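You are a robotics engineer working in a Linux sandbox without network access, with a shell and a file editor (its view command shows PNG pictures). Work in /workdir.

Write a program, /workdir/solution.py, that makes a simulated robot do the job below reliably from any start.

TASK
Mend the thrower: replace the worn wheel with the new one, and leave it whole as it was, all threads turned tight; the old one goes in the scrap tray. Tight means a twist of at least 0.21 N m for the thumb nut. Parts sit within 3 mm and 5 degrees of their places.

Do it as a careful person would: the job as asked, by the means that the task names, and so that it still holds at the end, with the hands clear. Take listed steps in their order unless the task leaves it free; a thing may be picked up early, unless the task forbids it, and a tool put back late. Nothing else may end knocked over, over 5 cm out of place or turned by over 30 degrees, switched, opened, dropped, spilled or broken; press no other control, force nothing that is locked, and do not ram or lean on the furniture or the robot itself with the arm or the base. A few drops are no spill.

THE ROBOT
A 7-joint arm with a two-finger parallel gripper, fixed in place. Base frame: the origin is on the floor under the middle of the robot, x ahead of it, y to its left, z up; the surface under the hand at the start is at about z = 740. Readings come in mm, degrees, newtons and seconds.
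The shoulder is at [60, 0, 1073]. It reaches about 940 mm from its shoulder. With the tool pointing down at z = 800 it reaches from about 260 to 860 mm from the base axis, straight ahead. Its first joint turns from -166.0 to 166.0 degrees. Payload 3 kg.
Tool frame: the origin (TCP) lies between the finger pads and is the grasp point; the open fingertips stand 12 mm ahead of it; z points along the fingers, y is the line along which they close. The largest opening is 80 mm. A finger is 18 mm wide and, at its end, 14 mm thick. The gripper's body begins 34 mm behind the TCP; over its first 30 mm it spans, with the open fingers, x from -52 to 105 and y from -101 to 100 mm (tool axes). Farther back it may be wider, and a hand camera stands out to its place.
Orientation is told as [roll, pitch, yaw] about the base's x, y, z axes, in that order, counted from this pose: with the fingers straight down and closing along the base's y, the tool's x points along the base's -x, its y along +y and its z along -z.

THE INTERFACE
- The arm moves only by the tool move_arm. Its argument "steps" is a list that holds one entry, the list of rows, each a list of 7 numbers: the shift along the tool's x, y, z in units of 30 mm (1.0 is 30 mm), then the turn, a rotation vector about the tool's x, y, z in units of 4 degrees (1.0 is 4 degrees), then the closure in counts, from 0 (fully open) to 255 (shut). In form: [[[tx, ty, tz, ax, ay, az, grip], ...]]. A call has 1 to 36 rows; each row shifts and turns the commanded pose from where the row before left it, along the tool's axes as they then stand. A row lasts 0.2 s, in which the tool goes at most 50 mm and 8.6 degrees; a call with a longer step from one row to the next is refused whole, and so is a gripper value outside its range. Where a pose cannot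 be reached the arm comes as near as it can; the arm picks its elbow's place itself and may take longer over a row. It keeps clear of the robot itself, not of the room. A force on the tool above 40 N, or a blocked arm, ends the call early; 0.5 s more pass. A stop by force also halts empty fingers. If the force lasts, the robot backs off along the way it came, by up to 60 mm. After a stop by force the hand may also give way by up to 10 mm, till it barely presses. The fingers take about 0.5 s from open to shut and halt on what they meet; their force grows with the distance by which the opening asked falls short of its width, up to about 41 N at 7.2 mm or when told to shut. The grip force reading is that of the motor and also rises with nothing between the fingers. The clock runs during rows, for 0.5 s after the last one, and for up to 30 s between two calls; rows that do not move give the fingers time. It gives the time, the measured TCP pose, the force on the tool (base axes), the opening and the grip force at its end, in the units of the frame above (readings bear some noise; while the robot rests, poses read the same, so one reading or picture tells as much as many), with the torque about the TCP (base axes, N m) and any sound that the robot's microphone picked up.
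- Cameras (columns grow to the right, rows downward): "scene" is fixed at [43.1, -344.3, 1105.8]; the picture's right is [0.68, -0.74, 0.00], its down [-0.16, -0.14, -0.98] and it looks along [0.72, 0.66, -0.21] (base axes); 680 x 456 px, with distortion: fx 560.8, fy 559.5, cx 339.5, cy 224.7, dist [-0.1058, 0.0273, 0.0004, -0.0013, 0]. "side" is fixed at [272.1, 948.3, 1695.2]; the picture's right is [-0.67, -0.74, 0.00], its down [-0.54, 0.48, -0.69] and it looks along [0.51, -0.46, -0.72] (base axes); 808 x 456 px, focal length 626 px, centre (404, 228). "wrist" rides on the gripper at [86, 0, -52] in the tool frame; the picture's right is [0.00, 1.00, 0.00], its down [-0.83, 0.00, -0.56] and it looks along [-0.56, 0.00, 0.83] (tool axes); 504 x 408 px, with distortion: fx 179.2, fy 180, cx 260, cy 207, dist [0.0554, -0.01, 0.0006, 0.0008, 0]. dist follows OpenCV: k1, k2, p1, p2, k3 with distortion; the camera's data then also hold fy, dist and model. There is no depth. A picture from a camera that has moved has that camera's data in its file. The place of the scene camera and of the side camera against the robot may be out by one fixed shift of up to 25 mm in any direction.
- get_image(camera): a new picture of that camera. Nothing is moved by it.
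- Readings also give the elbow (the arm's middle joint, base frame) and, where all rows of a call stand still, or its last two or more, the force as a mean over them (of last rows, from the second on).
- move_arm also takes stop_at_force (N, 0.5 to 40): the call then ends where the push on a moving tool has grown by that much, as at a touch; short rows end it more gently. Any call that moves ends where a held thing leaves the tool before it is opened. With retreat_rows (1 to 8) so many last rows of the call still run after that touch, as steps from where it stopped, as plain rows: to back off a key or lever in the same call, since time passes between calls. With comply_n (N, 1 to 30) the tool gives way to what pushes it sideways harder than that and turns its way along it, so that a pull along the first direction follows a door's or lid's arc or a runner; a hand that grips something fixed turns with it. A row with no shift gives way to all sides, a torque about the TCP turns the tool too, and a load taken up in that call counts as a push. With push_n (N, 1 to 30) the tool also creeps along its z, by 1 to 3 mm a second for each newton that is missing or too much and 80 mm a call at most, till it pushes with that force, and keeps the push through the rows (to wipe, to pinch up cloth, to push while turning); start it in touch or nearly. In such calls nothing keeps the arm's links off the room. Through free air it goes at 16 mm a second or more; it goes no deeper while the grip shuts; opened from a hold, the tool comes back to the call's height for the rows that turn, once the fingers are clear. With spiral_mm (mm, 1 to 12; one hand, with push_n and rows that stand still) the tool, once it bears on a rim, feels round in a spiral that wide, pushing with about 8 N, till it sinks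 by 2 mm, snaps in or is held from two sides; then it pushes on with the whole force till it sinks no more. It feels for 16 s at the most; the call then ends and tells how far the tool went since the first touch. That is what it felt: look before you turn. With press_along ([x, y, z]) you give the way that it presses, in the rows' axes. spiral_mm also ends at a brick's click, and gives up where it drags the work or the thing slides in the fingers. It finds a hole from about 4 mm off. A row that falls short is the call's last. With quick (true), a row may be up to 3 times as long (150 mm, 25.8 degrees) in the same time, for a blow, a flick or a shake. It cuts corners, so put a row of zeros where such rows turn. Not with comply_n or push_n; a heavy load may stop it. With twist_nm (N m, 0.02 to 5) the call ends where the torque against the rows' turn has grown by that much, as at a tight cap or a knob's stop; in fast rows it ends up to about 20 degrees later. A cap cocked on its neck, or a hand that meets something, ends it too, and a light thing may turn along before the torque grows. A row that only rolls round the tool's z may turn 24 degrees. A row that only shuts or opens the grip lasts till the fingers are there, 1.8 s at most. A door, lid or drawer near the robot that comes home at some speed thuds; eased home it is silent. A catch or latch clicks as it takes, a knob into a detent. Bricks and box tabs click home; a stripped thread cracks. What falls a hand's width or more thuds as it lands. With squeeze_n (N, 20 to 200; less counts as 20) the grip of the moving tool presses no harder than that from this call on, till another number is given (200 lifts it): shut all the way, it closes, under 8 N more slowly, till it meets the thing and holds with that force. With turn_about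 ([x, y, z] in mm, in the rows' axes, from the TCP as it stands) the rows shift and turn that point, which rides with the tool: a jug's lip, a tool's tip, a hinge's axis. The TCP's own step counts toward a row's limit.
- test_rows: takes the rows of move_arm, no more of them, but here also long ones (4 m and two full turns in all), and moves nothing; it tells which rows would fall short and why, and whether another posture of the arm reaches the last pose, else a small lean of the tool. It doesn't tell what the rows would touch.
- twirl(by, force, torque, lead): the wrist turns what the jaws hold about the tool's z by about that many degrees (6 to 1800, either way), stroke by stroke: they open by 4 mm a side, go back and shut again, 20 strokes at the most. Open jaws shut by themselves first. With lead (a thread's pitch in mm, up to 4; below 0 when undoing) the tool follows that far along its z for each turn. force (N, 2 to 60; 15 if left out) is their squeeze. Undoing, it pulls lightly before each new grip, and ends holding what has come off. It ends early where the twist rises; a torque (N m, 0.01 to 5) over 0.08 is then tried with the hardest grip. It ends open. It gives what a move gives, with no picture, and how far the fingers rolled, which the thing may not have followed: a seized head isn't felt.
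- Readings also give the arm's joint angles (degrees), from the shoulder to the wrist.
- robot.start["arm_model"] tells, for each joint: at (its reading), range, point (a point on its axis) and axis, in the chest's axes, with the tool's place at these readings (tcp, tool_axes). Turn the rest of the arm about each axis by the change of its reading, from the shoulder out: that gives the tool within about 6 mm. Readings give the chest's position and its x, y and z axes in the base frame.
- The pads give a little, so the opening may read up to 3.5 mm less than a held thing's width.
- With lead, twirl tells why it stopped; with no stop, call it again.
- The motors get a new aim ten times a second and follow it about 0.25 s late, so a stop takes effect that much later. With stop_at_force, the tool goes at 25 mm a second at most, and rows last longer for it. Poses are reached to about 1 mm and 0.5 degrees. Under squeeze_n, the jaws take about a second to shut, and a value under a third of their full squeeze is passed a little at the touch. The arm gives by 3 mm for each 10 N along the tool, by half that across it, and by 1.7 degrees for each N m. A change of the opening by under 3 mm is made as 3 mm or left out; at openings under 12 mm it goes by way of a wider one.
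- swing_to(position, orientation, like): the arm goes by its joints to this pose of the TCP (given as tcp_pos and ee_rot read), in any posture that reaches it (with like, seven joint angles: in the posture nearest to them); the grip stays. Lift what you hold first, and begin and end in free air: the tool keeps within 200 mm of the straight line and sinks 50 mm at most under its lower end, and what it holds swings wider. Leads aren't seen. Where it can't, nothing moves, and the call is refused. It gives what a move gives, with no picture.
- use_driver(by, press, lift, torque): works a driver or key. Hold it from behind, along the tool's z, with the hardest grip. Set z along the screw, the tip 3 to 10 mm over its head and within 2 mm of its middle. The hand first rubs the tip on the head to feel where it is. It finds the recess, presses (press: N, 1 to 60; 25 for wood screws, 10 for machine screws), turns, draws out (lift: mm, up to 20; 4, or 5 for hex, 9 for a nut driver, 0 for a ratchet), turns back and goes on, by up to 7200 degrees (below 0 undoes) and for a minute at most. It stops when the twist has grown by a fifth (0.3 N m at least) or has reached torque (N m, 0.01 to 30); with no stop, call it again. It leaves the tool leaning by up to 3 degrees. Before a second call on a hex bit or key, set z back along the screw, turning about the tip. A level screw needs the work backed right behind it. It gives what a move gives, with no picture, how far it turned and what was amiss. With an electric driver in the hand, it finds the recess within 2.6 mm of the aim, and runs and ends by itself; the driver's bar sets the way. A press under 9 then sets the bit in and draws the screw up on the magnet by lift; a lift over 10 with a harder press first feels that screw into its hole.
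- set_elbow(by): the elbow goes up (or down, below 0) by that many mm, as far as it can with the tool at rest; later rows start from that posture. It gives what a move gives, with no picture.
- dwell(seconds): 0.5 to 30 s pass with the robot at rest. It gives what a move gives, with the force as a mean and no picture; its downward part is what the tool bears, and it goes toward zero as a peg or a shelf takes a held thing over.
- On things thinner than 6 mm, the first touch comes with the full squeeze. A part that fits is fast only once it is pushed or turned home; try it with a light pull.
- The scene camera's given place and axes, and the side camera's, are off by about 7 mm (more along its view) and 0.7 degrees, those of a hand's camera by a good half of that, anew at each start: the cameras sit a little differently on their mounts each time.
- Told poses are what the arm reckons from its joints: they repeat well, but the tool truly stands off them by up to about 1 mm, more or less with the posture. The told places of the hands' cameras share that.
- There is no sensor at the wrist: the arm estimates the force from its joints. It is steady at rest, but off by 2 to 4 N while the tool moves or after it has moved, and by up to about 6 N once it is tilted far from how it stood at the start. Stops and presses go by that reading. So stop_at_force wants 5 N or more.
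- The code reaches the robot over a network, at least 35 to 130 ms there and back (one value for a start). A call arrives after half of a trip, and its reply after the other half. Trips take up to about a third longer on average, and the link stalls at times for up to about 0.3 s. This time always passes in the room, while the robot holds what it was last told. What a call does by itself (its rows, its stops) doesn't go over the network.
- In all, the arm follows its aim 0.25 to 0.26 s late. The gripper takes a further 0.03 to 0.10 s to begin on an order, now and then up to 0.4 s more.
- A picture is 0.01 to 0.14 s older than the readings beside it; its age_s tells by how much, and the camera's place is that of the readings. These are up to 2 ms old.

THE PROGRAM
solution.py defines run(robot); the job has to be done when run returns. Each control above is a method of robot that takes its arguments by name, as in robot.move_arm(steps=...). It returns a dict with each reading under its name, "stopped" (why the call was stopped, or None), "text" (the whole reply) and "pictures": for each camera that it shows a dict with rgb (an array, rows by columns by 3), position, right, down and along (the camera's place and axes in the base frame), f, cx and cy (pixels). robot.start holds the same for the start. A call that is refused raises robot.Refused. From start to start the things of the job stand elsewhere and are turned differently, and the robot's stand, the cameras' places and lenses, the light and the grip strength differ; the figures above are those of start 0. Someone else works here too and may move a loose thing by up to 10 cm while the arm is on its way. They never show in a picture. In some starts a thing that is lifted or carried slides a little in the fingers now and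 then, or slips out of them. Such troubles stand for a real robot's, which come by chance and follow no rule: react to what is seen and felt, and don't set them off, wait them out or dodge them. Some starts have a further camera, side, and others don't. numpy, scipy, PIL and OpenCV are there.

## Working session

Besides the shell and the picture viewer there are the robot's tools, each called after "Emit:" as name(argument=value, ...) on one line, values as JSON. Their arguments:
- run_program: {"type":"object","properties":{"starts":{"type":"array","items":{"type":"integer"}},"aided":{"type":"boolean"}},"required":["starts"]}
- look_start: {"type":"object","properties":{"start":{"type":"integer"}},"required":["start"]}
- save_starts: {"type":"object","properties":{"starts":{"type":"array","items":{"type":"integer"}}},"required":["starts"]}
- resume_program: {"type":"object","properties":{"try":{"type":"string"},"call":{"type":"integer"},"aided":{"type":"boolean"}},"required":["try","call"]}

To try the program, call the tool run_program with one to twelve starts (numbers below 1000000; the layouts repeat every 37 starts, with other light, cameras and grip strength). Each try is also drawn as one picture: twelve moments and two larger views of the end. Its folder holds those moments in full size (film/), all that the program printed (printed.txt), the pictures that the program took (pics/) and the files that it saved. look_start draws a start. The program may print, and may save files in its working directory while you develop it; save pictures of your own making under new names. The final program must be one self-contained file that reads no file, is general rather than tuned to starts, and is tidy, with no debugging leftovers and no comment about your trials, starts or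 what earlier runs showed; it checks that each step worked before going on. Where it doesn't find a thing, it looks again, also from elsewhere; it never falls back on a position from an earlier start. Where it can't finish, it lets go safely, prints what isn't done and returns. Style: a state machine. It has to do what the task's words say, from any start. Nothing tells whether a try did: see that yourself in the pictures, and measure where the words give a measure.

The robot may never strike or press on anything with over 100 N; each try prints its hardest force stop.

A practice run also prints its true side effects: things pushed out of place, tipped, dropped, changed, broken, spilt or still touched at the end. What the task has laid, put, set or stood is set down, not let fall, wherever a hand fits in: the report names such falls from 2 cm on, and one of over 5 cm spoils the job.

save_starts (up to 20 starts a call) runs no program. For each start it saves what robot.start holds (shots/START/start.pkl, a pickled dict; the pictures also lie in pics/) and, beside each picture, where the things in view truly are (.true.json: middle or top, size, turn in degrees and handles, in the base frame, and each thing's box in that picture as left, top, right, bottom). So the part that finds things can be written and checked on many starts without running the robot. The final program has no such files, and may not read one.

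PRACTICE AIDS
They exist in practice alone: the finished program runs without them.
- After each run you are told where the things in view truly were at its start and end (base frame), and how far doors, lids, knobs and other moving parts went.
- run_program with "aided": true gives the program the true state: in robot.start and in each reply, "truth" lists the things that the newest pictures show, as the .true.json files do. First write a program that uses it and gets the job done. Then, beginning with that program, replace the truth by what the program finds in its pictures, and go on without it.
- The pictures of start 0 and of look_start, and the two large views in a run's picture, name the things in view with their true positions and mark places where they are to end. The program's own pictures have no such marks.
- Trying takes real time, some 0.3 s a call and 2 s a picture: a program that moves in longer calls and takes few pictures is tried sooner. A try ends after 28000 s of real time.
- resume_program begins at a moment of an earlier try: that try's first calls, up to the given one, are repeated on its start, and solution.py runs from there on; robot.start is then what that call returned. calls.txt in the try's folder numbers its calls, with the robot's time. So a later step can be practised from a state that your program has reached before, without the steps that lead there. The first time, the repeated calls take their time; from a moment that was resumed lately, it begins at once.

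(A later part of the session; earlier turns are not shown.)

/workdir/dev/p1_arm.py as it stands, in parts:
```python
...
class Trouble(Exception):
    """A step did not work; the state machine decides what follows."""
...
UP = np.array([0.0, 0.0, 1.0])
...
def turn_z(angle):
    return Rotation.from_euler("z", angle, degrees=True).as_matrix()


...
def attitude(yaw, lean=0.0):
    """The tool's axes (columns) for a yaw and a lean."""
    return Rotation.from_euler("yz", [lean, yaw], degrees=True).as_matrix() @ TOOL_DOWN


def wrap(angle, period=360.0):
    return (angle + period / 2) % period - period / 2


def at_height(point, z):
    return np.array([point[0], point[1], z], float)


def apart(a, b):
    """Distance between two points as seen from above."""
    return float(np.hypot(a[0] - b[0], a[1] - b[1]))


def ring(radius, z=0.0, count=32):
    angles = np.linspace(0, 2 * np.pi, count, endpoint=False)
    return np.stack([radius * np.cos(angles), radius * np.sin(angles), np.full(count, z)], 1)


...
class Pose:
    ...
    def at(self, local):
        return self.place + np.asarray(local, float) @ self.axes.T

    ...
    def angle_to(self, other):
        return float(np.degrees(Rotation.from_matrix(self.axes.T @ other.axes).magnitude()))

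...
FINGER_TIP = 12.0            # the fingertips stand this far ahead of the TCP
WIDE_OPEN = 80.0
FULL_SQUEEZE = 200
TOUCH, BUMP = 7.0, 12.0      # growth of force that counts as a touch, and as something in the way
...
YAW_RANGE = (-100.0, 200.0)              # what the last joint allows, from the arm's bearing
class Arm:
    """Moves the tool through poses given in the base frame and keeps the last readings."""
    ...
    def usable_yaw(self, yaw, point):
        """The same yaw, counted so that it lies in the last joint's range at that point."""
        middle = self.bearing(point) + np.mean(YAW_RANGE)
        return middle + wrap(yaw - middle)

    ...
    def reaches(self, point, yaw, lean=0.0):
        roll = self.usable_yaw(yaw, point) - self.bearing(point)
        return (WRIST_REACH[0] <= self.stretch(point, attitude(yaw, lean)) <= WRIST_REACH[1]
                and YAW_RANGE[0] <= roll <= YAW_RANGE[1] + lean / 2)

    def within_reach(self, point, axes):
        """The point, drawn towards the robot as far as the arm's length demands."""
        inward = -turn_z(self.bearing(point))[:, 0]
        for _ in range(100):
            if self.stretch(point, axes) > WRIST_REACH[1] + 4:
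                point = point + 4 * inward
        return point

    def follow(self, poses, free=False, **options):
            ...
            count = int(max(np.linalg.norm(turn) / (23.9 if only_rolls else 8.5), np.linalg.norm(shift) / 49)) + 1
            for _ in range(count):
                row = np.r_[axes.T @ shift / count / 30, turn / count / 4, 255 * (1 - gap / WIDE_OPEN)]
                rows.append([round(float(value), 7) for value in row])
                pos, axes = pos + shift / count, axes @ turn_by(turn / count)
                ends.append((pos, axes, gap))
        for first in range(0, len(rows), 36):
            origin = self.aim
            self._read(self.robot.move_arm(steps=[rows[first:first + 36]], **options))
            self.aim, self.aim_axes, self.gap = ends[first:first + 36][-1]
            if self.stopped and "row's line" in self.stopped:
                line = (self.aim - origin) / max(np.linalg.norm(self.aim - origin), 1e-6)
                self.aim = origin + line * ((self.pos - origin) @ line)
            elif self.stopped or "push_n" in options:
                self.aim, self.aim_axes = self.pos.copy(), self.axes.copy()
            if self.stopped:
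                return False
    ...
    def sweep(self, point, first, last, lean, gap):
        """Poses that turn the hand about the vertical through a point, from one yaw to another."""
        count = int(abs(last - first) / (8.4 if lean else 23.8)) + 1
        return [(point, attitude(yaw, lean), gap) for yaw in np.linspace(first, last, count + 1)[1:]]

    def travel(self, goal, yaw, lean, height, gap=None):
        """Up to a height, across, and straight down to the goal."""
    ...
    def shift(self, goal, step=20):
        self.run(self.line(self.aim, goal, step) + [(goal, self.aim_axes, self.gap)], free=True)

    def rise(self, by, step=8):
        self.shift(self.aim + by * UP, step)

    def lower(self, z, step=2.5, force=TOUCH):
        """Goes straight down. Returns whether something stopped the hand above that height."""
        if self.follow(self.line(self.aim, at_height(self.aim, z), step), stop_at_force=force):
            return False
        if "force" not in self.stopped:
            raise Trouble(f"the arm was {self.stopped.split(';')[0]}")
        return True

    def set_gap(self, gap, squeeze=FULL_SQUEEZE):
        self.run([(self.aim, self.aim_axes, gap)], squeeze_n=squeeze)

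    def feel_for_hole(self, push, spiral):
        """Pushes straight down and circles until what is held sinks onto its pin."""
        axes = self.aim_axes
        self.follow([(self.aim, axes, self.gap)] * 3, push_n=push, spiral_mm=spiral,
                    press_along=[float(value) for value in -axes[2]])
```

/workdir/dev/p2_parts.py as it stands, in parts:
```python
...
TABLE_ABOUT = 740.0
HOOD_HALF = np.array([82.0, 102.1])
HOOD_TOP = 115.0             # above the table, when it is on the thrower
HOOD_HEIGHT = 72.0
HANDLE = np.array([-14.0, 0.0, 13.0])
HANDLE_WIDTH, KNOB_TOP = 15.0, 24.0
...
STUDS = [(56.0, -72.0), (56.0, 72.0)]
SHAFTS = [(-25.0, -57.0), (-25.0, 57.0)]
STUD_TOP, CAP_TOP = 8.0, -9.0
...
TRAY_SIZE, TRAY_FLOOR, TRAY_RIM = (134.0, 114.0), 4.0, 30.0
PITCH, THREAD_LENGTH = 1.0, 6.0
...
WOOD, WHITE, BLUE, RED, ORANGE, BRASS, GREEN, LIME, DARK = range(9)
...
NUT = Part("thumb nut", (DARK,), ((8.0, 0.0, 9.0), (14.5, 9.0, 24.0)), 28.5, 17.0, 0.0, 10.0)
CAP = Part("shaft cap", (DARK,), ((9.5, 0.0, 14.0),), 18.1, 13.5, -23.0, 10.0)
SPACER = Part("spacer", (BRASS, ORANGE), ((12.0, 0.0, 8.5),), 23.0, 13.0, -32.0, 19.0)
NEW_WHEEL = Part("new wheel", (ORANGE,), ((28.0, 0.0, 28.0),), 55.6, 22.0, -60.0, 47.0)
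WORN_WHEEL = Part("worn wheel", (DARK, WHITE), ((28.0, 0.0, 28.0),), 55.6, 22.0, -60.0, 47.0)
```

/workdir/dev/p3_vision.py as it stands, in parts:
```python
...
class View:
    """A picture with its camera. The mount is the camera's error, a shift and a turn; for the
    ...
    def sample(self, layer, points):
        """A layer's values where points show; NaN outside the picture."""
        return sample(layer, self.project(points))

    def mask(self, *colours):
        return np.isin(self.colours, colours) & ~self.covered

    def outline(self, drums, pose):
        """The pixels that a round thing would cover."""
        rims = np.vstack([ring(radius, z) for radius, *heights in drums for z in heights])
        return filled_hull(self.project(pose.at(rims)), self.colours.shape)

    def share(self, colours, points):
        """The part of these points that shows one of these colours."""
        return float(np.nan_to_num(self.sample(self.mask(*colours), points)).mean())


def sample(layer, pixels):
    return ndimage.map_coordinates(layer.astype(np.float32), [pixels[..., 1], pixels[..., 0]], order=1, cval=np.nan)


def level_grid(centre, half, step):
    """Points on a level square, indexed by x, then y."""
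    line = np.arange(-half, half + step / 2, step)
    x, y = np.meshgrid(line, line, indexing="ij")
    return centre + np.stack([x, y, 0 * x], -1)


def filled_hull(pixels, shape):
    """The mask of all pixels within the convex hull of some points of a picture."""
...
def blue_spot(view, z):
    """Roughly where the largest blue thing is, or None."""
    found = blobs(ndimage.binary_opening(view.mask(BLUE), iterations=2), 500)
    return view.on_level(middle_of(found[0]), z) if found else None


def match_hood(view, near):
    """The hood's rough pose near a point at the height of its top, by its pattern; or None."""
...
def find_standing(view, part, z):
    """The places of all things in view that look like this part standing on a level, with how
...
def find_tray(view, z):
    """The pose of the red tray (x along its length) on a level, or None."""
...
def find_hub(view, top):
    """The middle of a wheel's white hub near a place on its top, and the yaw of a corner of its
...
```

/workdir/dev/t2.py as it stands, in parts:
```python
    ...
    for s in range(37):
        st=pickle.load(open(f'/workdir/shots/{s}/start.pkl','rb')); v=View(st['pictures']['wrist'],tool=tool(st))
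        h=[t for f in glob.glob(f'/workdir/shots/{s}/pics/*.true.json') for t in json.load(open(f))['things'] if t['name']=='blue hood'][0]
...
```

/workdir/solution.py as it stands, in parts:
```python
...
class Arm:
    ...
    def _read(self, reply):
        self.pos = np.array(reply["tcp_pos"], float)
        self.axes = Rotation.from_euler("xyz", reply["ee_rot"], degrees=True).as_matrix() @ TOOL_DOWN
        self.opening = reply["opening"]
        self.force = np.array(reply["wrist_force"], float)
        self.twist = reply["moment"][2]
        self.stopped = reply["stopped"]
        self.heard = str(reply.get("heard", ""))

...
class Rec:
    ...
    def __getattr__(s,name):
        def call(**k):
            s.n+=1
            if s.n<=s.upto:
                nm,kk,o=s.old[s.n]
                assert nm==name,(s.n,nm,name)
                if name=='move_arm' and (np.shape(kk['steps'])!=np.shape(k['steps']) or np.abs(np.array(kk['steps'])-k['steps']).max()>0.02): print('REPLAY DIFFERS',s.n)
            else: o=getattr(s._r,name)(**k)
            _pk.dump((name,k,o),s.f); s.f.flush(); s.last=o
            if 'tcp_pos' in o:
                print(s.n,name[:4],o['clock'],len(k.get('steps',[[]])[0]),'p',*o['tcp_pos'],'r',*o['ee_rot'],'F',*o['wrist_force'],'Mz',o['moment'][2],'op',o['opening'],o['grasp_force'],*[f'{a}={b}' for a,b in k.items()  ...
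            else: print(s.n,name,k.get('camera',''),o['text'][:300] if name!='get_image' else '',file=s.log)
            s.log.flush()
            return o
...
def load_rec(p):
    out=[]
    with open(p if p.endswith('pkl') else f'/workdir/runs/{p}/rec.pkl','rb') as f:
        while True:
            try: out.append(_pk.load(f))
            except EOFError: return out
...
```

View /tmp/a.png

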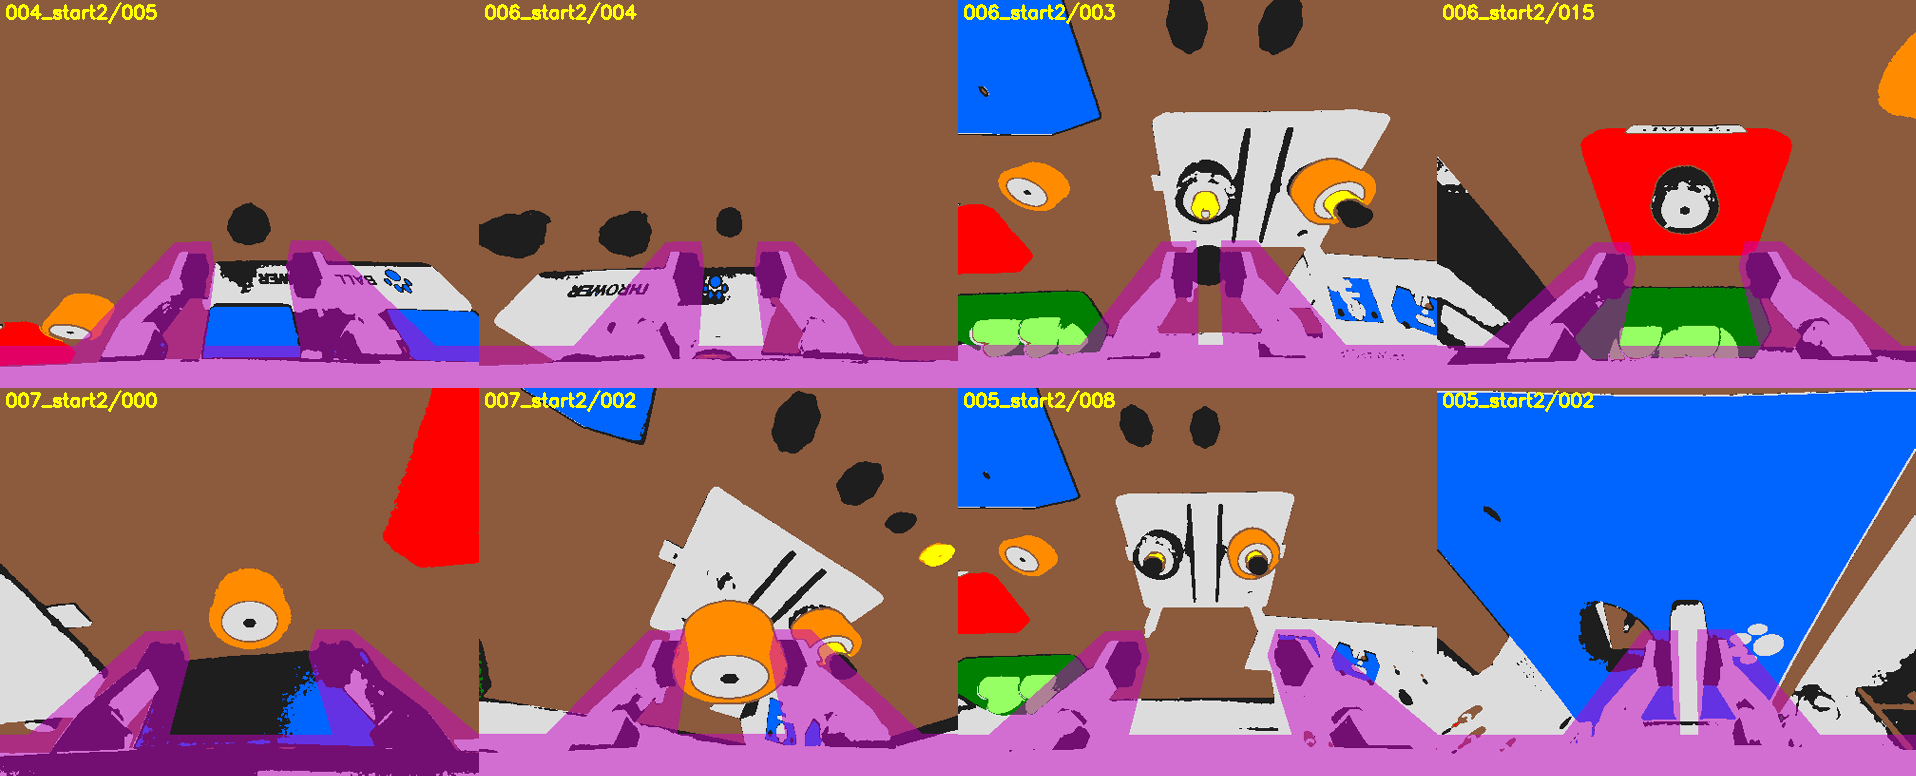

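```bash
cd /workdir/dev; cat > p4_table.py <<'E'

# ---------------------------------------------------------------------------- the table
LOW, TALL = 32.0, 130.0      # heights taken for small things and for large unknown ones


def hand_boxes(gap):
    """The hand as boxes in the tool's frame, open to the back: x from, x to, half width, front."""
    return [(-10, 10, gap / 2 + 15, FINGER_TIP), (-52, 36, 102, -34), (36, 106, 50, -34)]


def outside_hood(pose, points):
    """How far points lie outside the hood's outline, as seen from above."""
    return np.linalg.norm(np.maximum(np.abs(pose.local(points)[..., :2]) - HOOD_HALF, 0), axis=-1)


class Table:
    """A map of the table round the thrower: where it is bare, and how high the rest stands."""
    STEP = 5.0

    def __init__(self, thrower, views):
        self.thrower = thrower
        self.z = thrower.place[2] - HOOD_TOP
        self.cells = level_grid(at_height(thrower.place, self.z), 650, self.STEP)
        self.bare = np.zeros(self.cells.shape[:2], bool)
        self.red = self.bare.copy()
        for view in views:
            self.note(view)
        self.top = filled_hull(np.argwhere(ndimage.binary_opening(self.bare, iterations=4))[:, ::-1], self.bare.shape)
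        unknown = self.top & ~self.bare & ~ndimage.binary_dilation(self.red, iterations=3)
        self.tall = ndimage.binary_opening(unknown & (outside_hood(thrower, self.cells) > 50), np.ones((16, 16)))

    def note(self, view):
        near = np.linalg.norm(self.cells - view.camera.place, axis=2) < 2.4 * (view.camera.place[2] - self.z)
        self.bare |= near & (view.sample(view.mask(WOOD), self.cells) > 0.9)
        self.red |= near & (view.sample(view.mask(RED), self.cells) > 0.9)

    def within(self, point, radius):
        return np.linalg.norm((self.cells - point)[..., :2], axis=2) < radius

    def confirm(self, view, region):
        """Whether a region is still bare in a new picture. What stands there is entered."""
        taken = ndimage.binary_opening(view.sample(view.mask(WOOD) | view.covered, self.cells) < 0.5)
        if not (taken & region).any():
            return True
        self.bare &= ~(taken & ndimage.binary_dilation(region, iterations=12))
        return False

    def heights(self, hood, low=LOW):
        """How high things stand in each cell, with the hood at the given pose."""
        heights = np.select([self.tall & ~self.bare, self.top & ~self.bare], [TALL, low])
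        standing = [(outside_hood(self.thrower, self.cells) < 10, HOOD_TOP - HOOD_HEIGHT),
                    (outside_hood(hood, self.cells) < 4, hood.place[2] + KNOB_TOP - self.z)]
        standing += [(self.within(self.thrower.at((*xy, 0)), 10), HOOD_TOP + STUD_TOP) for xy in STUDS]
        standing += [(self.within(self.thrower.at((*xy, 0)), 30), HOOD_TOP + CAP_TOP) for xy in SHAFTS]
        for region, height in standing:
            heights[region] = np.maximum(heights[region], height)
        return heights

    def obstacles(self, heights, point, own=0.0):
        """Points on and in all that stands near a point, save the thing at the point itself."""
        near = self.within(point, 190) & ~self.within(point, own) & (heights > 0)
        return np.vstack([self.cells[near] + np.minimum(heights[near], level)[:, None] * UP for level in (35, 80, 150)])

    def room(self, also_taken=False):
        """Each cell's distance from the nearest one that is not bare."""
        return ndimage.distance_transform_edt(self.bare & self.top & ~np.asarray(also_taken)) * self.STEP

    def hood_spot(self, reaches, avoid):
        """A pose for the hood on the table: well clear of all, yet near."""
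        thrower = outside_hood(self.thrower, self.cells) < 15
        room = self.room(thrower)
        best_score, best = -np.inf, None
        for turn in (0, 90):
            axes = turn_z(self.thrower.yaw + turn)
            around = level_grid(np.zeros(3), 135, self.STEP)
            margin = ndimage.minimum_filter(room, footprint=outside_hood(Pose(np.zeros(3), axes), around) == 0)
            for cell in np.argwhere(margin[::3, ::3] >= 15) * 3:
                pose = Pose(self.cells[tuple(cell)] + HOOD_HEIGHT * UP, axes)
                score = (min(margin[tuple(cell)], 45) + 0.5 * min(outside_hood(pose, avoid).min(), 130)
                         - 0.06 * apart(pose.place, self.thrower.place) - turn / 9)
                if score > best_score and reaches(pose):
                    best_score, best = score, pose
        if best is None:
            raise Trouble("there is no room on the table for the hood")
        return best

    def spots(self, near, radius, kept_for):
        """Places with room for a round part, the best first."""
        room = self.room((outside_hood(kept_for, self.cells) < 5) | (outside_hood(self.thrower, self.cells) < 10))
        cells = self.cells[::4, ::4].reshape(-1, 3)
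        room = room[::4, ::4].ravel() - radius
        cost = np.linalg.norm((cells - near)[:, :2], axis=1) - 3 * np.minimum(room, 65)
        return [cells[index] for index in np.argsort(cost) if room[index] >= 40]


def clearance(obstacles, point, axes, gap):
    """How far the hand at a pose stays from the obstacles; below zero where it meets them."""
    x, y, z = Pose(point, axes).local(obstacles).T
    beyond = [np.max([low - x, x - high, np.abs(y) - half, z - front], 0) for low, high, half, front in hand_boxes(gap)]
    return float(np.min(beyond, initial=100.0))

E
cat > p5_job.py <<'E'

# ---------------------------------------------------------------------------- the job
HOVER = 65.0                 # the hand looks at a thing from this far above its grip
CRUISE = 70.0                # above the hood's top, the hand passes over all with a part in it
HOOD_LIFT = 100.0
TURNING_GAP = 44.0
TIGHTENING_SQUEEZE = 36
CALIBRATION_VIEWS = [((-35, -25, 95), -55), ((-35, 0, 95), 50), ((-45, -25, 90), 160)]
SEARCH_SPOTS = [(-60, -260), (-220, -100), (140, -260), (-220, 150), (-120, -440), (-40, 230)]
TRIES = 4                    # of each state


class State(Enum):
    SURVEY = "find the thrower, the new wheel and the scrap tray"
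    UNDO_NUTS = "undo the thumb nuts"
    LIFT_HOOD = "lift the hood off"
    CHOOSE_WHEEL = "tell which wheel is worn"
    PULL_CAP = "pull the shaft cap off"
    TAKE_SPACER = "take the spacer off"
    SCRAP_WHEEL = "put the worn wheel in the scrap tray"
    FIT_WHEEL = "fit the new wheel"
    FIT_SPACER = "put the spacer back"
    FIT_CAP = "press the shaft cap on"
    FIT_HOOD = "put the hood back"
    FIT_NUTS = "turn the thumb nuts tight"
    INSPECT = "check the finished work"
    DONE = "done"


class Where(Enum):
    SEATED, HELD, LOOSE, TIGHT = range(4)


@dataclass
class Thing:
    """One part: its seat in the thrower and its last known place, both of its foot."""
    part: Part
    home: np.ndarray
    place: np.ndarray
    where: Where = Where.SEATED
    undone: float = 0.0      # how far a nut has been turned up its thread

    @property
    def grip_point(self):
        return self.place + self.part.grip * UP


class Job:
    def __init__(self, robot):
        self.robot, self.arm = robot, Arm(robot)
        self.mount = np.zeros(6)
        self.thrower = self.table = self.tray = self.hood = self.hood_spot = None
        self.hood_held = False
        self.nuts, self.cap, self.spacer, self.worn_wheel, self.new_wheel = [], None, None, None, None

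    # ------------------------------------------------------------------------ looking
    @property
    def cruise(self):
        return (self.thrower.place[2] if self.thrower else TABLE_ABOUT + HOOD_TOP) + CRUISE

    def look(self):
        picture = self.robot.get_image(camera="wrist")["pictures"]["wrist"]
        view = View(picture, self.mount, Pose(self.arm.pos, self.arm.axes), self.arm.opening)
        if self.table and not self.hood_held:
            self.table.note(view)
        return view

    def look_down_on(self, point, height=60.0):
        """A picture from that far above the cruising height, with the camera nearly over a point."""
        yaw = self.arm.bearing(point)
        goal = at_height(point + turn_z(yaw) @ (25, 0, 0), self.cruise + height)
        self.arm.travel(self.arm.within_reach(goal, attitude(yaw)), yaw, 0, self.cruise)
        return self.look()

    def search(self, name, find, near=None):
        """Looks from one place after another until find makes something of a picture."""
        spots = [self.thrower.at((*xy, 0)) for xy in SEARCH_SPOTS]
        if near is not None:
            spots = [near] + sorted(spots, key=lambda spot: apart(spot, near))
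        for spot in spots:
            found = find(self.look_down_on(spot))
            if found is not None:
                return found
        raise Trouble(f"the {name} is nowhere to be seen")

    def standing(self, view, part, near=None, within=300.0):
        """The place of such a part on the table in a picture, the nearest one; or None."""
        places = [place for place, match in find_standing(view, part, self.table.z)
                  if match > 0.8 and outside_hood(self.thrower, place) > part.radius
                  and (near is None or apart(place, near) < within)]
        return min(places, key=lambda place: apart(place, view.camera.place if near is None else near), default=None)

    def shows_seated(self, view, thing):
        part = thing.part
        top = thing.home + ring(0.8 * part.radius, part.height)
        return view.share(part.colours, top) > 0.6

    # ------------------------------------------------------------------------ handling
    @property
    def things(self):
        return [thing for thing in (*self.nuts, self.cap, self.spacer, self.worn_wheel, self.new_wheel) if thing]

    def best_attitude(self, point, gap, leans, own=0.0, low=LOW, yaws=None):
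        """The yaw and lean that reach a point and keep the hand clearest, with that clearance."""
        obstacles = self.table.obstacles(self.table.heights(self.hood, low), point, own)
        bearing = self.arm.bearing(point)
        options = []
        for lean in leans:
            for yaw in bearing + np.arange(110 if lean else -90, 196, 10) if yaws is None else yaws:
                if self.arm.reaches(point, yaw, lean) and self.arm.reaches(point + HOVER * UP, yaw, lean):
                    free = clearance(obstacles, point, attitude(yaw, lean), gap)
                    turn = abs(self.arm.usable_yaw(yaw, point) - self.arm.yaw)
                    options.append((min(free, 20) - 0.02 * turn - 0.6 * lean, yaw, lean, free))
        return max(options)[1:] if options else (None, None, -np.inf)

    def check_held(self, thing):
        if abs(self.arm.opening - thing.part.width) > 3.5:
            raise Trouble(f"the hand does not hold the {thing.part.name}")

    def take(self, thing):
        """From straight above: down round a thing, and shut."""
        self.arm.shift(thing.grip_point + 28 * UP)
        for _ in range(2):
            self.arm.lower(thing.grip_point[2], step=5, force=BUMP)
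            if self.arm.pos[2] < thing.grip_point[2] + 2.5:
                break
        else:
            raise Trouble(f"something is in the way of the fingers at the {thing.part.name}")
        self.arm.set_gap(0)
        self.check_held(thing)
        thing.where = Where.HELD

    def let_go(self, thing, where):
        """Opens the fingers round a thing that stands, and looks at it from above."""
        self.arm.set_gap(thing.part.open_gap)
        thing.where = where
        self.arm.rise(25, step=12)
        self.arm.rise(HOVER - 25, step=25)
        return self.look()

    def fetch(self, thing, leans=(0,)):
        """Finds a thing on the table afresh and picks it up."""
        part = thing.part
        for _ in range(6):
            yaw, lean, _ = self.best_attitude(thing.grip_point, part.open_gap, leans, own=part.radius + 14)
            if yaw is None:
                raise Trouble(f"the {part.name} is out of reach")
            self.arm.travel(thing.grip_point + HOVER * UP, yaw, lean, self.cruise, part.open_gap)
            expected = thing.place
            thing.place = self.standing(self.look(), part, expected, within=130)
            if thing.place is None:
                thing.place = expected
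                thing.place = self.search(part.name, lambda view: self.standing(view, part, expected), expected)
            elif apart(thing.place, expected) < 8:
                self.take(thing)
                self.arm.rise(15)
                self.check_held(thing)
                return
        raise Trouble(f"the {part.name} does not stay in one place")

    def fetch_at_lean(self, thing, lean):
        """Picks a thing up with the given lean; one that is too far off for it is drawn nearer first."""
        if self.best_attitude(thing.grip_point, thing.part.open_gap, (lean,), thing.part.radius + 14)[2] < 3:
            self.fetch(thing, sorted({lean, 0, 10, 20, 30}))
            if round(self.arm.lean) == lean:
                return
            self.park(thing)
        self.fetch(thing, (lean,))

    def set_down(self, thing, foot):
        """From straight above: down until the thing stands on its foot."""
        height = foot[2] + thing.part.grip
        self.check_held(thing)
        self.arm.shift(at_height(self.arm.aim, height + 14))
        for _ in range(2):
            touched = self.arm.lower(height - 8)
            if touched and self.arm.pos[2] < height + 3:
                break
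        if not touched:
            raise Trouble(f"the {thing.part.name} found nothing to stand on")
        self.check_held(thing)
        thing.place = at_height(self.arm.pos, foot[2])

    def park(self, thing):
        """Stands what is held on a free spot of the table."""
        part, lean = thing.part, round(self.arm.lean)
        for _ in range(4):
            for spot in self.table.spots(self.thrower.place, part.radius, self.hood_spot):
                point = spot + part.grip * UP
                if self.arm.reaches(point + 20 * turn_z(self.arm.bearing(point))[:, 0], self.arm.bearing(point)):
                    yaw, _, free = self.best_attitude(point, part.open_gap, (lean,))
                    if free >= 12:
                        break
            else:
                break
            self.arm.travel(point + (HOVER + part.radius) * UP, yaw, lean, self.cruise)
            self.check_held(thing)
            view = self.look()
            view.covered |= view.outline([(part.radius + 6, -6, part.height)], Pose(self.arm.pos - part.grip * UP, np.eye(3)))
            if self.table.confirm(view, self.table.within(spot, part.radius + 30)):
                self.set_down(thing, spot)
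                self.table.bare &= ~self.table.within(spot, part.radius + 3)
                place = self.standing(self.let_go(thing, Where.LOOSE), part, spot, within=130)
                if place is None:
                    raise Trouble(f"the {part.name} does not stand where it was set down")
                thing.place = place
                return
        raise Trouble(f"there is no free spot for the {part.name}")

    def take_off_shaft(self, thing):
        """Draws a part straight up off its shaft."""
        part = thing.part
        thing.place = thing.home
        self.arm.travel(thing.grip_point + 30 * UP, self.thrower.yaw, 0, self.cruise, part.open_gap)
        self.take(thing)
        thing.where = Where.SEATED
        self.arm.rise(12, step=3)
        self.check_held(thing)
        if self.arm.pos[2] < thing.grip_point[2] + 8:
            raise Trouble(f"the {part.name} does not come off")
        thing.where = Where.HELD
        self.arm.rise(part.pin, step=10)
        self.check_held(thing)

    def slip_on(self, thing, rest, push=8):
        """From above its pin: lowers a held part until it is down at a height, feeling for the hole."""
        for _ in range(3):
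            self.arm.lower(rest - 4)
            self.check_held(thing)
            if self.arm.pos[2] < rest + 1.8:
                return
            self.arm.feel_for_hole(push, 4)
            self.check_held(thing)
            if self.arm.pos[2] < rest + 1.8:
                return
        raise Trouble(f"the {thing.part.name} does not go on")

    def bring_over_seat(self, thing, yaw, lean=0):
        above = thing.home + (thing.part.grip + thing.part.pin + 7) * UP
        self.arm.travel(above, yaw, lean, self.cruise)
        self.check_held(thing)
        return self.look()

    def leave_on_seat(self, thing):
        thing.place = thing.home
        if not self.shows_seated(self.let_go(thing, Where.SEATED), thing):
            thing.where = Where.LOOSE
            raise Trouble(f"the {thing.part.name} is not seen on its seat")

    # ------------------------------------------------------------------------ threads
    def turning_range(self, nut):
        """The least lean with which the hand can turn a nut well, and the yaws that it has then."""
        point = nut.home + NUT.grip * UP
        for lean in (0, 15, 20, 25, 30):
            yaws = self.arm.bearing(point) + np.arange(100 if lean else YAW_RANGE[0] + 3, YAW_RANGE[1] + lean / 2 - 3)
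            yaws = [yaw for yaw in yaws if self.arm.reaches(point, yaw, lean)]
            if len(yaws) > 75:
                break
        if len(yaws) < 30:
            raise Trouble("a thumb nut is out of reach")
        return lean, yaws[0], yaws[-1]

    def stroke(self, nut, first, last, lean, lead, squeeze):
        """Takes a new grip on a nut at one yaw and turns it to another, the hand leading it up or
        down a little."""
        arm = self.arm
        point = nut.home + (NUT.grip + np.clip(nut.undone * PITCH / 360, 0, THREAD_LENGTH)) * UP
        poses = [(point, attitude(arm.yaw, lean), arm.gap)]
        if abs(arm.yaw - first) > 1:
            poses += [(point, attitude(arm.yaw, lean), TURNING_GAP)] + arm.sweep(point, arm.yaw, first, lean, TURNING_GAP)
            poses += poses[-1:]
        poses += [(point, attitude(first, lean), 0), (point + lead * UP, attitude(first, lean), 0)]
        arm.run(poses + arm.sweep(point + lead * UP, first, last, lean, 0), squeeze_n=squeeze)
        self.check_held(nut)
        nut.undone += last - first

    def comes_up(self):
        """Whether the held nut follows a light pull; if not, the hand goes back down."""
        start = self.arm.aim
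        for pull in (4, 8):
            self.arm.run([(start + pull * UP, self.arm.aim_axes, 0)])
            if self.arm.aim[2] - self.arm.pos[2] > 2:
                self.arm.run([(start, self.arm.aim_axes, 0)])
                return False
        return True

    def feel_twist(self, lean):
        """The mean torque on the hand over three small turns in the tightening sense."""
        readings = []
        for _ in range(3):
            self.arm.run([(self.arm.aim, attitude(self.arm.yaw - 3, lean), 0)])
            readings.append(self.arm.twist)
        return float(np.mean(readings))

    def unscrew(self, nut):
        lean, low, high = self.turning_range(nut)
        self.arm.travel(nut.grip_point + 35 * UP, low, lean, self.cruise, TURNING_GAP)
        self.take(nut)
        nut.where = Where.SEATED
        while nut.undone < 2 * 360 * THREAD_LENGTH / PITCH:
            self.stroke(nut, low, high, lean, 3, FULL_SQUEEZE)
            if self.arm.aim[2] - self.arm.pos[2] < 1.2 and self.comes_up():
                nut.where = Where.HELD
                self.arm.rise(15)
                self.check_held(nut)
                return
        raise Trouble("a thumb nut does not come off")

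    def screw_on(self, nut):
        """Sets a nut on its stud and turns it until the fingers slip on it, measuring the torque."""
        lean, low, high = self.turning_range(nut)
        if nut.where is Where.LOOSE:
            self.fetch_at_lean(nut, lean)
            self.bring_over_seat(nut, high, lean)
            self.slip_on(nut, nut.home[2] + NUT.grip + THREAD_LENGTH)
            nut.undone = 360 * THREAD_LENGTH / PITCH
        else:
            self.arm.travel(nut.grip_point + 35 * UP, high, lean, self.cruise, TURNING_GAP)
            self.take(nut)
        nut.where, nut.place = Where.SEATED, nut.home
        low, start = low + 9, nut.undone
        while nut.undone > start - 450:
            self.stroke(nut, high, low, lean, -2, TIGHTENING_SQUEEZE)
        if self.comes_up():
            nut.where = Where.HELD
            raise Trouble("a thumb nut does not take its thread")
        idle = []
        while nut.undone > 30:
            self.stroke(nut, high, low, lean, -1, TIGHTENING_SQUEEZE)
            if len(idle) < 3 and nut.undone > 30:
                idle.append(self.feel_twist(lean))
        passed = 0
        while passed < 2:
            if nut.undone < -1000 or not idle:
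                raise Trouble("a thumb nut does not get tight")
            squeeze = TIGHTENING_SQUEEZE if nut.undone > -500 else FULL_SQUEEZE
            self.stroke(nut, min(high, low + (50 if passed else 100)), low, lean, -1, squeeze)
            twist = self.feel_twist(lean) - np.mean(idle)
            passed = passed + 1 if twist > 1.25 * TIGHT else 0
        print(f"A thumb nut is tight at {twist:.2f} N m.")
        self.arm.run([(nut.grip_point, self.arm.aim_axes, TURNING_GAP)], squeeze_n=FULL_SQUEEZE)
        nut.where = Where.TIGHT
        self.arm.rise(30, step=12)

    # ------------------------------------------------------------------------ the hood
    def handle_yaw(self, hood):
        return hood.yaw + 90

    def reaches_handle(self, hood):
        handle = hood.at(HANDLE)
        return all(self.arm.reaches(handle + turn_z(self.arm.bearing(handle)) @ (out, 0, up), self.handle_yaw(hood))
                   for out, up in ((20, 0), (20, 150), (-90, 0)))

    def hood_in(self, view, near):
        rough = match_hood(view, near)
        return rough and fit_hood([view], rough, (20, 20, 1, 0, 0, 10))

    def grip_hood(self):
        """Measures the hood afresh from above its handle, and takes hold of that."""
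        for _ in range(4):
            expected = self.hood
            self.arm.travel(expected.at(HANDLE + 90 * UP), self.handle_yaw(expected), 0, self.cruise, 40)
            self.hood = self.hood_in(self.look(), expected.place) or self.search(
                "hood", lambda view: self.hood_in(view, at_height(view.camera.place, expected.place[2])), expected.place)
            self.hood.place[2] = expected.place[2]
            if apart(self.hood.place, expected.place) < 10 and self.hood.angle_to(expected) < 5:
                break
        handle = self.hood.at(HANDLE)
        self.arm.travel(handle + 28 * UP, self.handle_yaw(self.hood), 0, handle[2] + 28)
        if self.arm.lower(handle[2] + 1, step=5, force=BUMP) and self.arm.pos[2] > handle[2] + 4:
            raise Trouble("something is in the way of the fingers at the hood's handle")
        self.arm.set_gap(0)
        self.check_hood_held()
        self.hood_held = True

    def check_hood_held(self):
        if abs(self.arm.opening - HANDLE_WIDTH) > 3.5:
            raise Trouble("the hand does not hold the hood")

    def held_hood(self):
        """The pose of the hood in the hand."""
        self.check_hood_held()
        axes = self.arm.axes @ attitude(90).T
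        hood = fit_hood([self.look()], Pose(self.arm.pos - axes @ (HANDLE + UP), axes), (10,) * 6)
        if hood is None:
            raise Trouble("the hood hangs askew in the hand")
        return hood

    def steer_hood(self, goal):
        """Moves the held hood to a pose that is near."""
        hood, arm = self.held_hood(), self.arm
        turn = goal.axes @ hood.axes.T
        aim = arm.aim + goal.place + turn @ (arm.pos - hood.place) - arm.pos
        axes = turn @ arm.aim_axes
        level = at_height(aim, max(arm.aim[2], aim[2]))
        arm.run([(level, axes, 0)] * 2)
        return not arm.lower(aim[2], step=5, force=BUMP) if aim[2] < level[2] - 1 else True

    def release_hood(self, near):
        """Lets go of the hood and measures where it lies."""
        self.arm.set_gap(40)
        self.hood_held, self.hood = False, near
        self.arm.rise(25, step=12)
        self.arm.rise(65, step=25)
        view = self.look()
        rough = self.hood_in(view, near.place)
        hood = rough and fit_hood([view], rough, (10,) * 6)
        if hood is None:
            raise Trouble("the hood is not seen where it was set down")
        return hood

    def park_hood(self):
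        spot, height = self.hood_spot, self.thrower.place[2] + HANDLE[2] + HOOD_LIFT
        self.arm.travel(spot.at(HANDLE + 45 * UP), self.handle_yaw(spot), 0, height)
        if not self.steer_hood(Pose(spot.place + 8 * UP, spot.axes)):
            raise Trouble("something lies under the hood")
        self.arm.lower(self.arm.aim[2] - 16)
        self.table.bare &= outside_hood(spot, self.table.cells) > 0
        hood = self.release_hood(spot)
        if abs(hood.place[2] - spot.place[2]) > 5:
            raise Trouble("the hood does not stand on the table")

    # ------------------------------------------------------------------------ the states
    def find_thrower(self):
        """The hood's rough pose and the picture that showed it."""
        level = TABLE_ABOUT + HOOD_TOP
        guesses = [blue_spot(View(picture), level - 25) for picture in self.robot.start["pictures"].values()]
        guesses = [guess for guess in guesses if guess is not None and apart(guess, self.arm.shoulder) < 1000]
        guesses += [self.arm.shoulder + turn_z(bearing) @ (600, 0, 0) for bearing in (30, 75, -15, -60, 120)]
        for guess in guesses:
            for _ in range(2):
                view = self.look_down_on(guess - turn_z(self.arm.bearing(guess)) @ (90, 0, 0), 130)
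                guess = blue_spot(view, level - 10)
                if guess is None:
                    break
                rough = match_hood(view, at_height(guess, level))
                rough = rough and fit_hood([view], rough, (20, 20, 0, 0, 0, 10))
                if rough and apart(rough.place, view.camera.place) < 260:
                    return rough, view
        raise Trouble("the thrower is nowhere to be seen")

    def survey(self):
        arm = self.arm
        rough, overview = self.find_thrower()
        views = [overview]
        for local, yaw in CALIBRATION_VIEWS:
            arm.travel(arm.within_reach(rough.at(local), attitude(0)), rough.yaw + yaw, 0, self.cruise)
            views.append(self.look())
        rough = fit_hood(views, rough, (20, 20, 3, 0, 0, 10), self.mount)
        if rough is None:
            raise Trouble("the pictures of the hood do not agree")
        arm.travel(rough.at((-50, -55, FINGER_TIP + 15)), arm.yaw, 0, self.cruise, gap=0)
        if not arm.lower(rough.place[2] + FINGER_TIP - 12, step=2):
            raise Trouble("the fingers do not find the hood's top")
        felt = Pose(at_height(rough.place, arm.pos[2] - FINGER_TIP), rough.axes)
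        arm.rise(20)
        self.thrower = self.hood = fit_hood(views, felt, (20, 20, 0, 0, 0, 10), self.mount)
        if self.thrower is None or abs(felt.place[2] - rough.place[2]) > 8:
            raise Trouble("what the fingers felt does not agree with the pictures")
        self.nuts = [Thing(NUT, *[self.thrower.at((*xy, NUT.seat))] * 2) for xy in STUDS]
        views.append(self.look_down_on(self.thrower.at((-60, -260, 0)), 100))
        self.table = Table(self.thrower, views)
        wheel = self.standing(views[-1], NEW_WHEEL)
        if wheel is None:
            wheel = self.search(NEW_WHEEL.name, lambda view: self.standing(view, NEW_WHEEL))
        self.new_wheel = Thing(NEW_WHEEL, None, wheel, Where.LOOSE)
        self.tray = find_tray(views[-1], self.table.z) or self.search("scrap tray", lambda view: find_tray(view, self.table.z))
        self.hood_spot = self.table.hood_spot(self.reaches_handle, [wheel, self.tray.place])
        return State.UNDO_NUTS

    def undo_nuts(self):
        for nut in self.nuts:
            if nut.where is Where.SEATED:
                self.unscrew(nut)
                self.park(nut)
        return State.LIFT_HOOD

    def lift_hood(self):
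        if outside_hood(self.thrower, self.hood.place) == 0:
            for _ in range(3):
                region = outside_hood(self.hood_spot, self.table.cells) < 10
                if self.table.confirm(self.look_down_on(self.hood_spot.place), region):
                    break
                self.hood_spot = self.table.hood_spot(self.reaches_handle, [self.new_wheel.place, self.tray.place])
            self.grip_hood()
            self.arm.rise(20, step=4)
            self.check_hood_held()
            self.arm.rise(HOOD_LIFT - 20, step=12)
            self.park_hood()
        return State.CHOOSE_WHEEL

    def choose_wheel(self):
        self.arm.travel(self.thrower.at((0, 0, CRUISE + 10)), self.thrower.yaw, 0, self.cruise)
        view = self.look()
        tops = [self.thrower.at((*xy, NEW_WHEEL.seat + NEW_WHEEL.height)) for xy in SHAFTS]
        orange = [view.share((ORANGE,), top + ring(23)) for top in tops]
        if min(orange) > 0.2 or max(orange) < 0.4:
            raise Trouble("it is not clear which wheel is worn")
        shaft = SHAFTS[int(np.argmin(orange))]
        self.cap, self.spacer, self.worn_wheel = (
            Thing(part, *[self.thrower.at((*shaft, part.seat))] * 2) for part in (CAP, SPACER, WORN_WHEEL))
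        self.new_wheel.home = self.worn_wheel.home
        return State.PULL_CAP

    def pull_cap(self):
        if self.cap.where is Where.SEATED:
            self.take_off_shaft(self.cap)
            self.park(self.cap)
        return State.TAKE_SPACER

    def take_spacer(self):
        if self.spacer.where is Where.SEATED:
            self.take_off_shaft(self.spacer)
            self.park(self.spacer)
        return State.SCRAP_WHEEL

    def in_tray(self, view):
        """Whether a picture shows the worn wheel standing in the tray."""
        tray = find_tray(view, self.table.z)
        if tray is None:
            return False
        self.tray = tray
        return any(match > 0.7 and (np.abs(tray.local(place)[:2]) < np.divide(TRAY_SIZE, 2) - 15).all()
                   for place, match in find_standing(view, WORN_WHEEL, self.table.z + TRAY_FLOOR))

    def scrap_wheel(self):
        wheel = self.worn_wheel
        if wheel.where is Where.SEATED:
            self.take_off_shaft(wheel)
        else:
            self.fetch_at_lean(wheel, 0)
        for _ in range(4):
            expected = self.tray
            point = self.arm.within_reach(expected.place + (TRAY_FLOOR + WORN_WHEEL.grip) * UP, attitude(0))
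            yaws = [expected.yaw + turn + skew for turn in (0, 180) for skew in range(-45, 46, 15)]
            obstacles = self.table.obstacles(self.table.heights(self.hood, low=0), point)
            yaw = max(yaws, key=lambda yaw: min(clearance(obstacles, point, attitude(yaw + 90), WIDE_OPEN), 20)
                      - 0.1 * abs(wrap(yaw - expected.yaw, 180)) - 0.01 * abs(wrap(yaw + 90 - self.arm.yaw))
                      - 100 * (not self.arm.reaches(point - turn_z(self.arm.bearing(point)) @ (10, 0, 0), yaw + 90))) + 90
            self.arm.travel(at_height(point, self.cruise), yaw, 0, self.cruise)
            self.check_held(wheel)
            self.tray = find_tray(self.look(), self.table.z) or self.search(
                "scrap tray", lambda view: find_tray(view, self.table.z), expected.place)
            if apart(self.tray.place, expected.place) < 10:
                break
        self.set_down(wheel, at_height(point, self.table.z + TRAY_FLOOR))
        self.arm.set_gap(WORN_WHEEL.width + 10)
        wheel.where = Where.LOOSE
        self.arm.rise(25, step=12)
        if not self.in_tray(self.look_down_on(self.tray.place, 0)):
            raise Trouble("the worn wheel is not seen in the scrap tray")
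        return State.FIT_WHEEL

    def fit_wheel(self):
        wheel, arm = self.new_wheel, self.arm
        self.fetch_at_lean(wheel, 0)
        view = self.bring_over_seat(wheel, self.thrower.yaw)
        top = arm.pos + (NEW_WHEEL.height - NEW_WHEEL.grip) * UP
        hub = find_hub(view, top)
        if hub is None or apart(hub[0], top) > 4:
            raise Trouble("the new wheel has slid in the fingers")
        arm.travel(arm.aim, arm.yaw + np.clip(wrap(self.thrower.yaw - hub[1], 60), -28, 28), 0, arm.aim[2])
        self.slip_on(wheel, wheel.home[2] + NEW_WHEEL.grip)
        self.leave_on_seat(wheel)
        return State.FIT_SPACER

    def fit_spacer(self):
        spacer = self.spacer
        self.fetch_at_lean(spacer, 0)
        self.bring_over_seat(spacer, self.thrower.yaw)
        self.slip_on(spacer, spacer.home[2] + SPACER.grip)
        self.leave_on_seat(spacer)
        return State.FIT_CAP

    def fit_cap(self):
        cap, arm = self.cap, self.arm
        self.fetch_at_lean(cap, 0)
        self.bring_over_seat(cap, self.thrower.yaw)
        seated = cap.home[2] + CAP.grip
        self.slip_on(cap, seated + 1.5)
        for force in (25, 36, 40):
            if "snap" not in arm.heard:
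                arm.lower(seated - 18, step=2, force=force)
        if arm.pos[2] > seated + 1.5:
            raise Trouble("the shaft cap does not snap home")
        arm.shift(at_height(arm.aim, arm.pos[2]))
        self.leave_on_seat(cap)
        return State.FIT_HOOD

    def fit_hood(self):
        arm, seat = self.arm, self.thrower
        self.grip_hood()
        arm.rise(15)
        self.check_hood_held()
        above = seat.at(HANDLE + HOOD_LIFT * UP)
        arm.travel(above, self.handle_yaw(seat), 0, above[2])
        if not self.steer_hood(Pose(seat.place + 22 * UP, seat.axes)):
            raise Trouble("the hood does not go over the wheels")
        for nudge in [(0, 0, 0)] * 2 + list(ring(0.8, count=6)):
            self.steer_hood(Pose(seat.at(nudge) + 17 * UP, seat.axes))
            arm.lower(arm.aim[2] - 24)
            if arm.pos[2] < seat.place[2] + HANDLE[2] + 4:
                break
            arm.shift(at_height(arm.aim, seat.place[2] + HANDLE[2] + 19))
        else:
            raise Trouble("the hood does not go over the studs")
        hood = self.release_hood(seat)
        if np.linalg.norm(hood.place - seat.place) > 2.5 or hood.angle_to(seat) > 1.5:
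            raise Trouble("the hood does not sit on the thrower")
        return State.FIT_NUTS

    def fit_nuts(self):
        for nut in self.nuts:
            if nut.where is not Where.TIGHT:
                self.screw_on(nut)
        return State.INSPECT

    def inspect(self):
        if not self.in_tray(self.look_down_on(self.tray.place)):
            return State.SCRAP_WHEEL
        view = self.look_down_on(self.thrower.at((-30, 0, 0)), 40)
        hood = self.hood_in(view, self.thrower.place)
        if hood is None or apart(hood.place, self.thrower.place) > 3 or not all(self.shows_seated(view, nut) for nut in self.nuts):
            raise Trouble("the thrower does not look whole")
        return State.DONE

    # ------------------------------------------------------------------------ the machine
    def recover(self):
        """After a failed step: frees the hand, so that the step can begin again."""
        arm = self.arm
        held = next((thing for thing in self.things if thing.where is Where.HELD), None)
        if self.hood_held and abs(arm.opening - HANDLE_WIDTH) < 3.5:
            self.park_hood()
        elif held and abs(arm.opening - held.part.width) < 3.5:
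            self.park(held)
        else:
            if held:
                held.where, held.place = Where.LOOSE, at_height(arm.pos, self.table.z)
            self.hood_held = False
            arm.set_gap(min(arm.opening + 14, WIDE_OPEN))
            arm.rise(max(self.cruise - arm.aim[2], 0), step=12)

    def run(self):
        state, failures = State.SURVEY, dict.fromkeys(State, 0)
        while state is not State.DONE and failures[state] < TRIES:
            print(f"Next: {state.value}.")
            try:
                if failures[state]:
                    self.recover()
                state = getattr(self, state.name.lower())()
            except (Trouble, self.robot.Refused) as trouble:
                print(f"That did not work: {trouble}.")
                failures[state] += 1
        if state is State.DONE:
            print("The thrower is mended.")
        else:
            states = list(State)
            print("Not done: " + "; ".join(step.value for step in states[states.index(state):-1]) + ".")


def run(robot):
    Job(robot).run()
E
cat > harness.py <<'E'

# ======================= dev harness =======================
import pickle as _pk, time as _time, os as _os, builtins as _bi, traceback as _tb
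class Rec:
    def __init__(s,robot,replay=None,upto=0,out='.'):
        s._r=robot; s.Refused=robot.Refused; s.n=0; s.upto=upto
        s.old=load_rec(replay) if replay else None
        s.start=s.old[0][2] if replay else robot.start
        s.f=open(out+'/rec.pkl','wb'); _pk.dump(('start',{},s.start),s.f); s.log=open(out+'/log.txt','w'); s.last=s.start; s.seen={}
    def __getattr__(s,name):
        def call(**k):
            s.n+=1
            if s.n<=s.upto:
                nm,kk,o=s.old[s.n]
                assert nm==name,(s.n,nm,name)
                if name=='move_arm' and (np.shape(kk['steps'])!=np.shape(k['steps']) or np.abs(np.array(kk['steps'])-k['steps']).max()>0.03): print('REPLAY DIFFERS',s.n)
            else: o=getattr(s._r,name)(**k)
            _pk.dump((name,k,o),s.f); s.f.flush(); s.last=o
            who='/'.join(f.name for f in _tb.extract_stack()[:-1] if f.name not in('run','follow','<module>','call') and 'solution' in f.filename)[-48:]
            if 'tcp_pos' in o:
                print(s.n,who,o['clock'],len(k.get('steps',[[]])[0]),'p',*o['tcp_pos'],'r',*o['ee_rot'],'F',*o['wrist_force'],'Mz',o['moment'][2],'op',o['opening'],o['grasp_force'],*[f'{a[:4]}={b}' for a,b in k.items() if a not in('steps','press_along')],(o['stopped'] or '').split(';')[0][:150].replace('the force on the tool changed by as much as was asked','TOUCH'),o.get('heard',''),file=s.log)
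                if o['stopped'] and 'asked' not in o['stopped'] and 'sank' not in o['stopped'] and 'force on the tool changed' not in o['stopped']: _bi.print('  STOP',s.n,who,o['stopped'][:130])
            else:
                ch=[]
                for t in o.get('truth',[]):
                    key=(t['name'],tuple(t.get('centre') or t.get('top')),t['yaw'],t.get('tilt'))
                    if key not in s.seen: s.seen[key]=1; ch.append('%s %s y%g t%s'%(key[0],list(key[1]),key[2],key[3]))
                print(s.n,who,'PIC','; '.join(ch),file=s.log)
            s.log.flush()
            return o
        return call
def load_rec(p):
    out=[]
    with open(p if p.endswith('pkl') else f'/workdir/runs/{p}/rec.pkl','rb') as f:
        while True:
            try: out.append(_pk.load(f))
            except EOFError: return out
def truth(o,name): return [t for t in o.get('truth',[]) if t['name']==name]
E
cat > tail.py <<'E'
def run(robot):
    global print
    r=Rec(robot,REPLAY,UPTO)
    def print(*a,**k):
        if 'file' in k: return _bi.print(*a,**k)
        _bi.print('>>',*a,file=r.log)
        if not str(a[0]).startswith('Next'): _bi.print(r.n,*a)
    j=Job(r)
    try: j.run()
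    finally: print('thrower',j.thrower and (j.thrower.place.round(2),round(j.thrower.yaw,2)),'mount',j.mount.round(2),'clock',j.arm.pos.round(),r.n)
E
cat > build.sh <<'E'
#!/bin/bash
# usage: build.sh [final | TRY CALL]
cd /workdir/dev
cat p1_arm.py p2_parts.py p3_vision.py p4_table.py p5_job.py > core_solution.py
if [ "$1" = final ]; then cp core_solution.py ../solution.py
else (cat core_solution.py harness.py; if [ -n "$1" ]; then echo "REPLAY,UPTO='$1',$2"; else echo "REPLAY,UPTO=None,0"; fi; cat tail.py) > ../solution.py; fi
python -m py_compile ../solution.py && rm -rf ../__pycache__
E
chmod +x build.sh; ./build.sh; python -m pyflakes core_solution.py 2>&1 | head
```

```text
python3.13: No module named pyflakes
```

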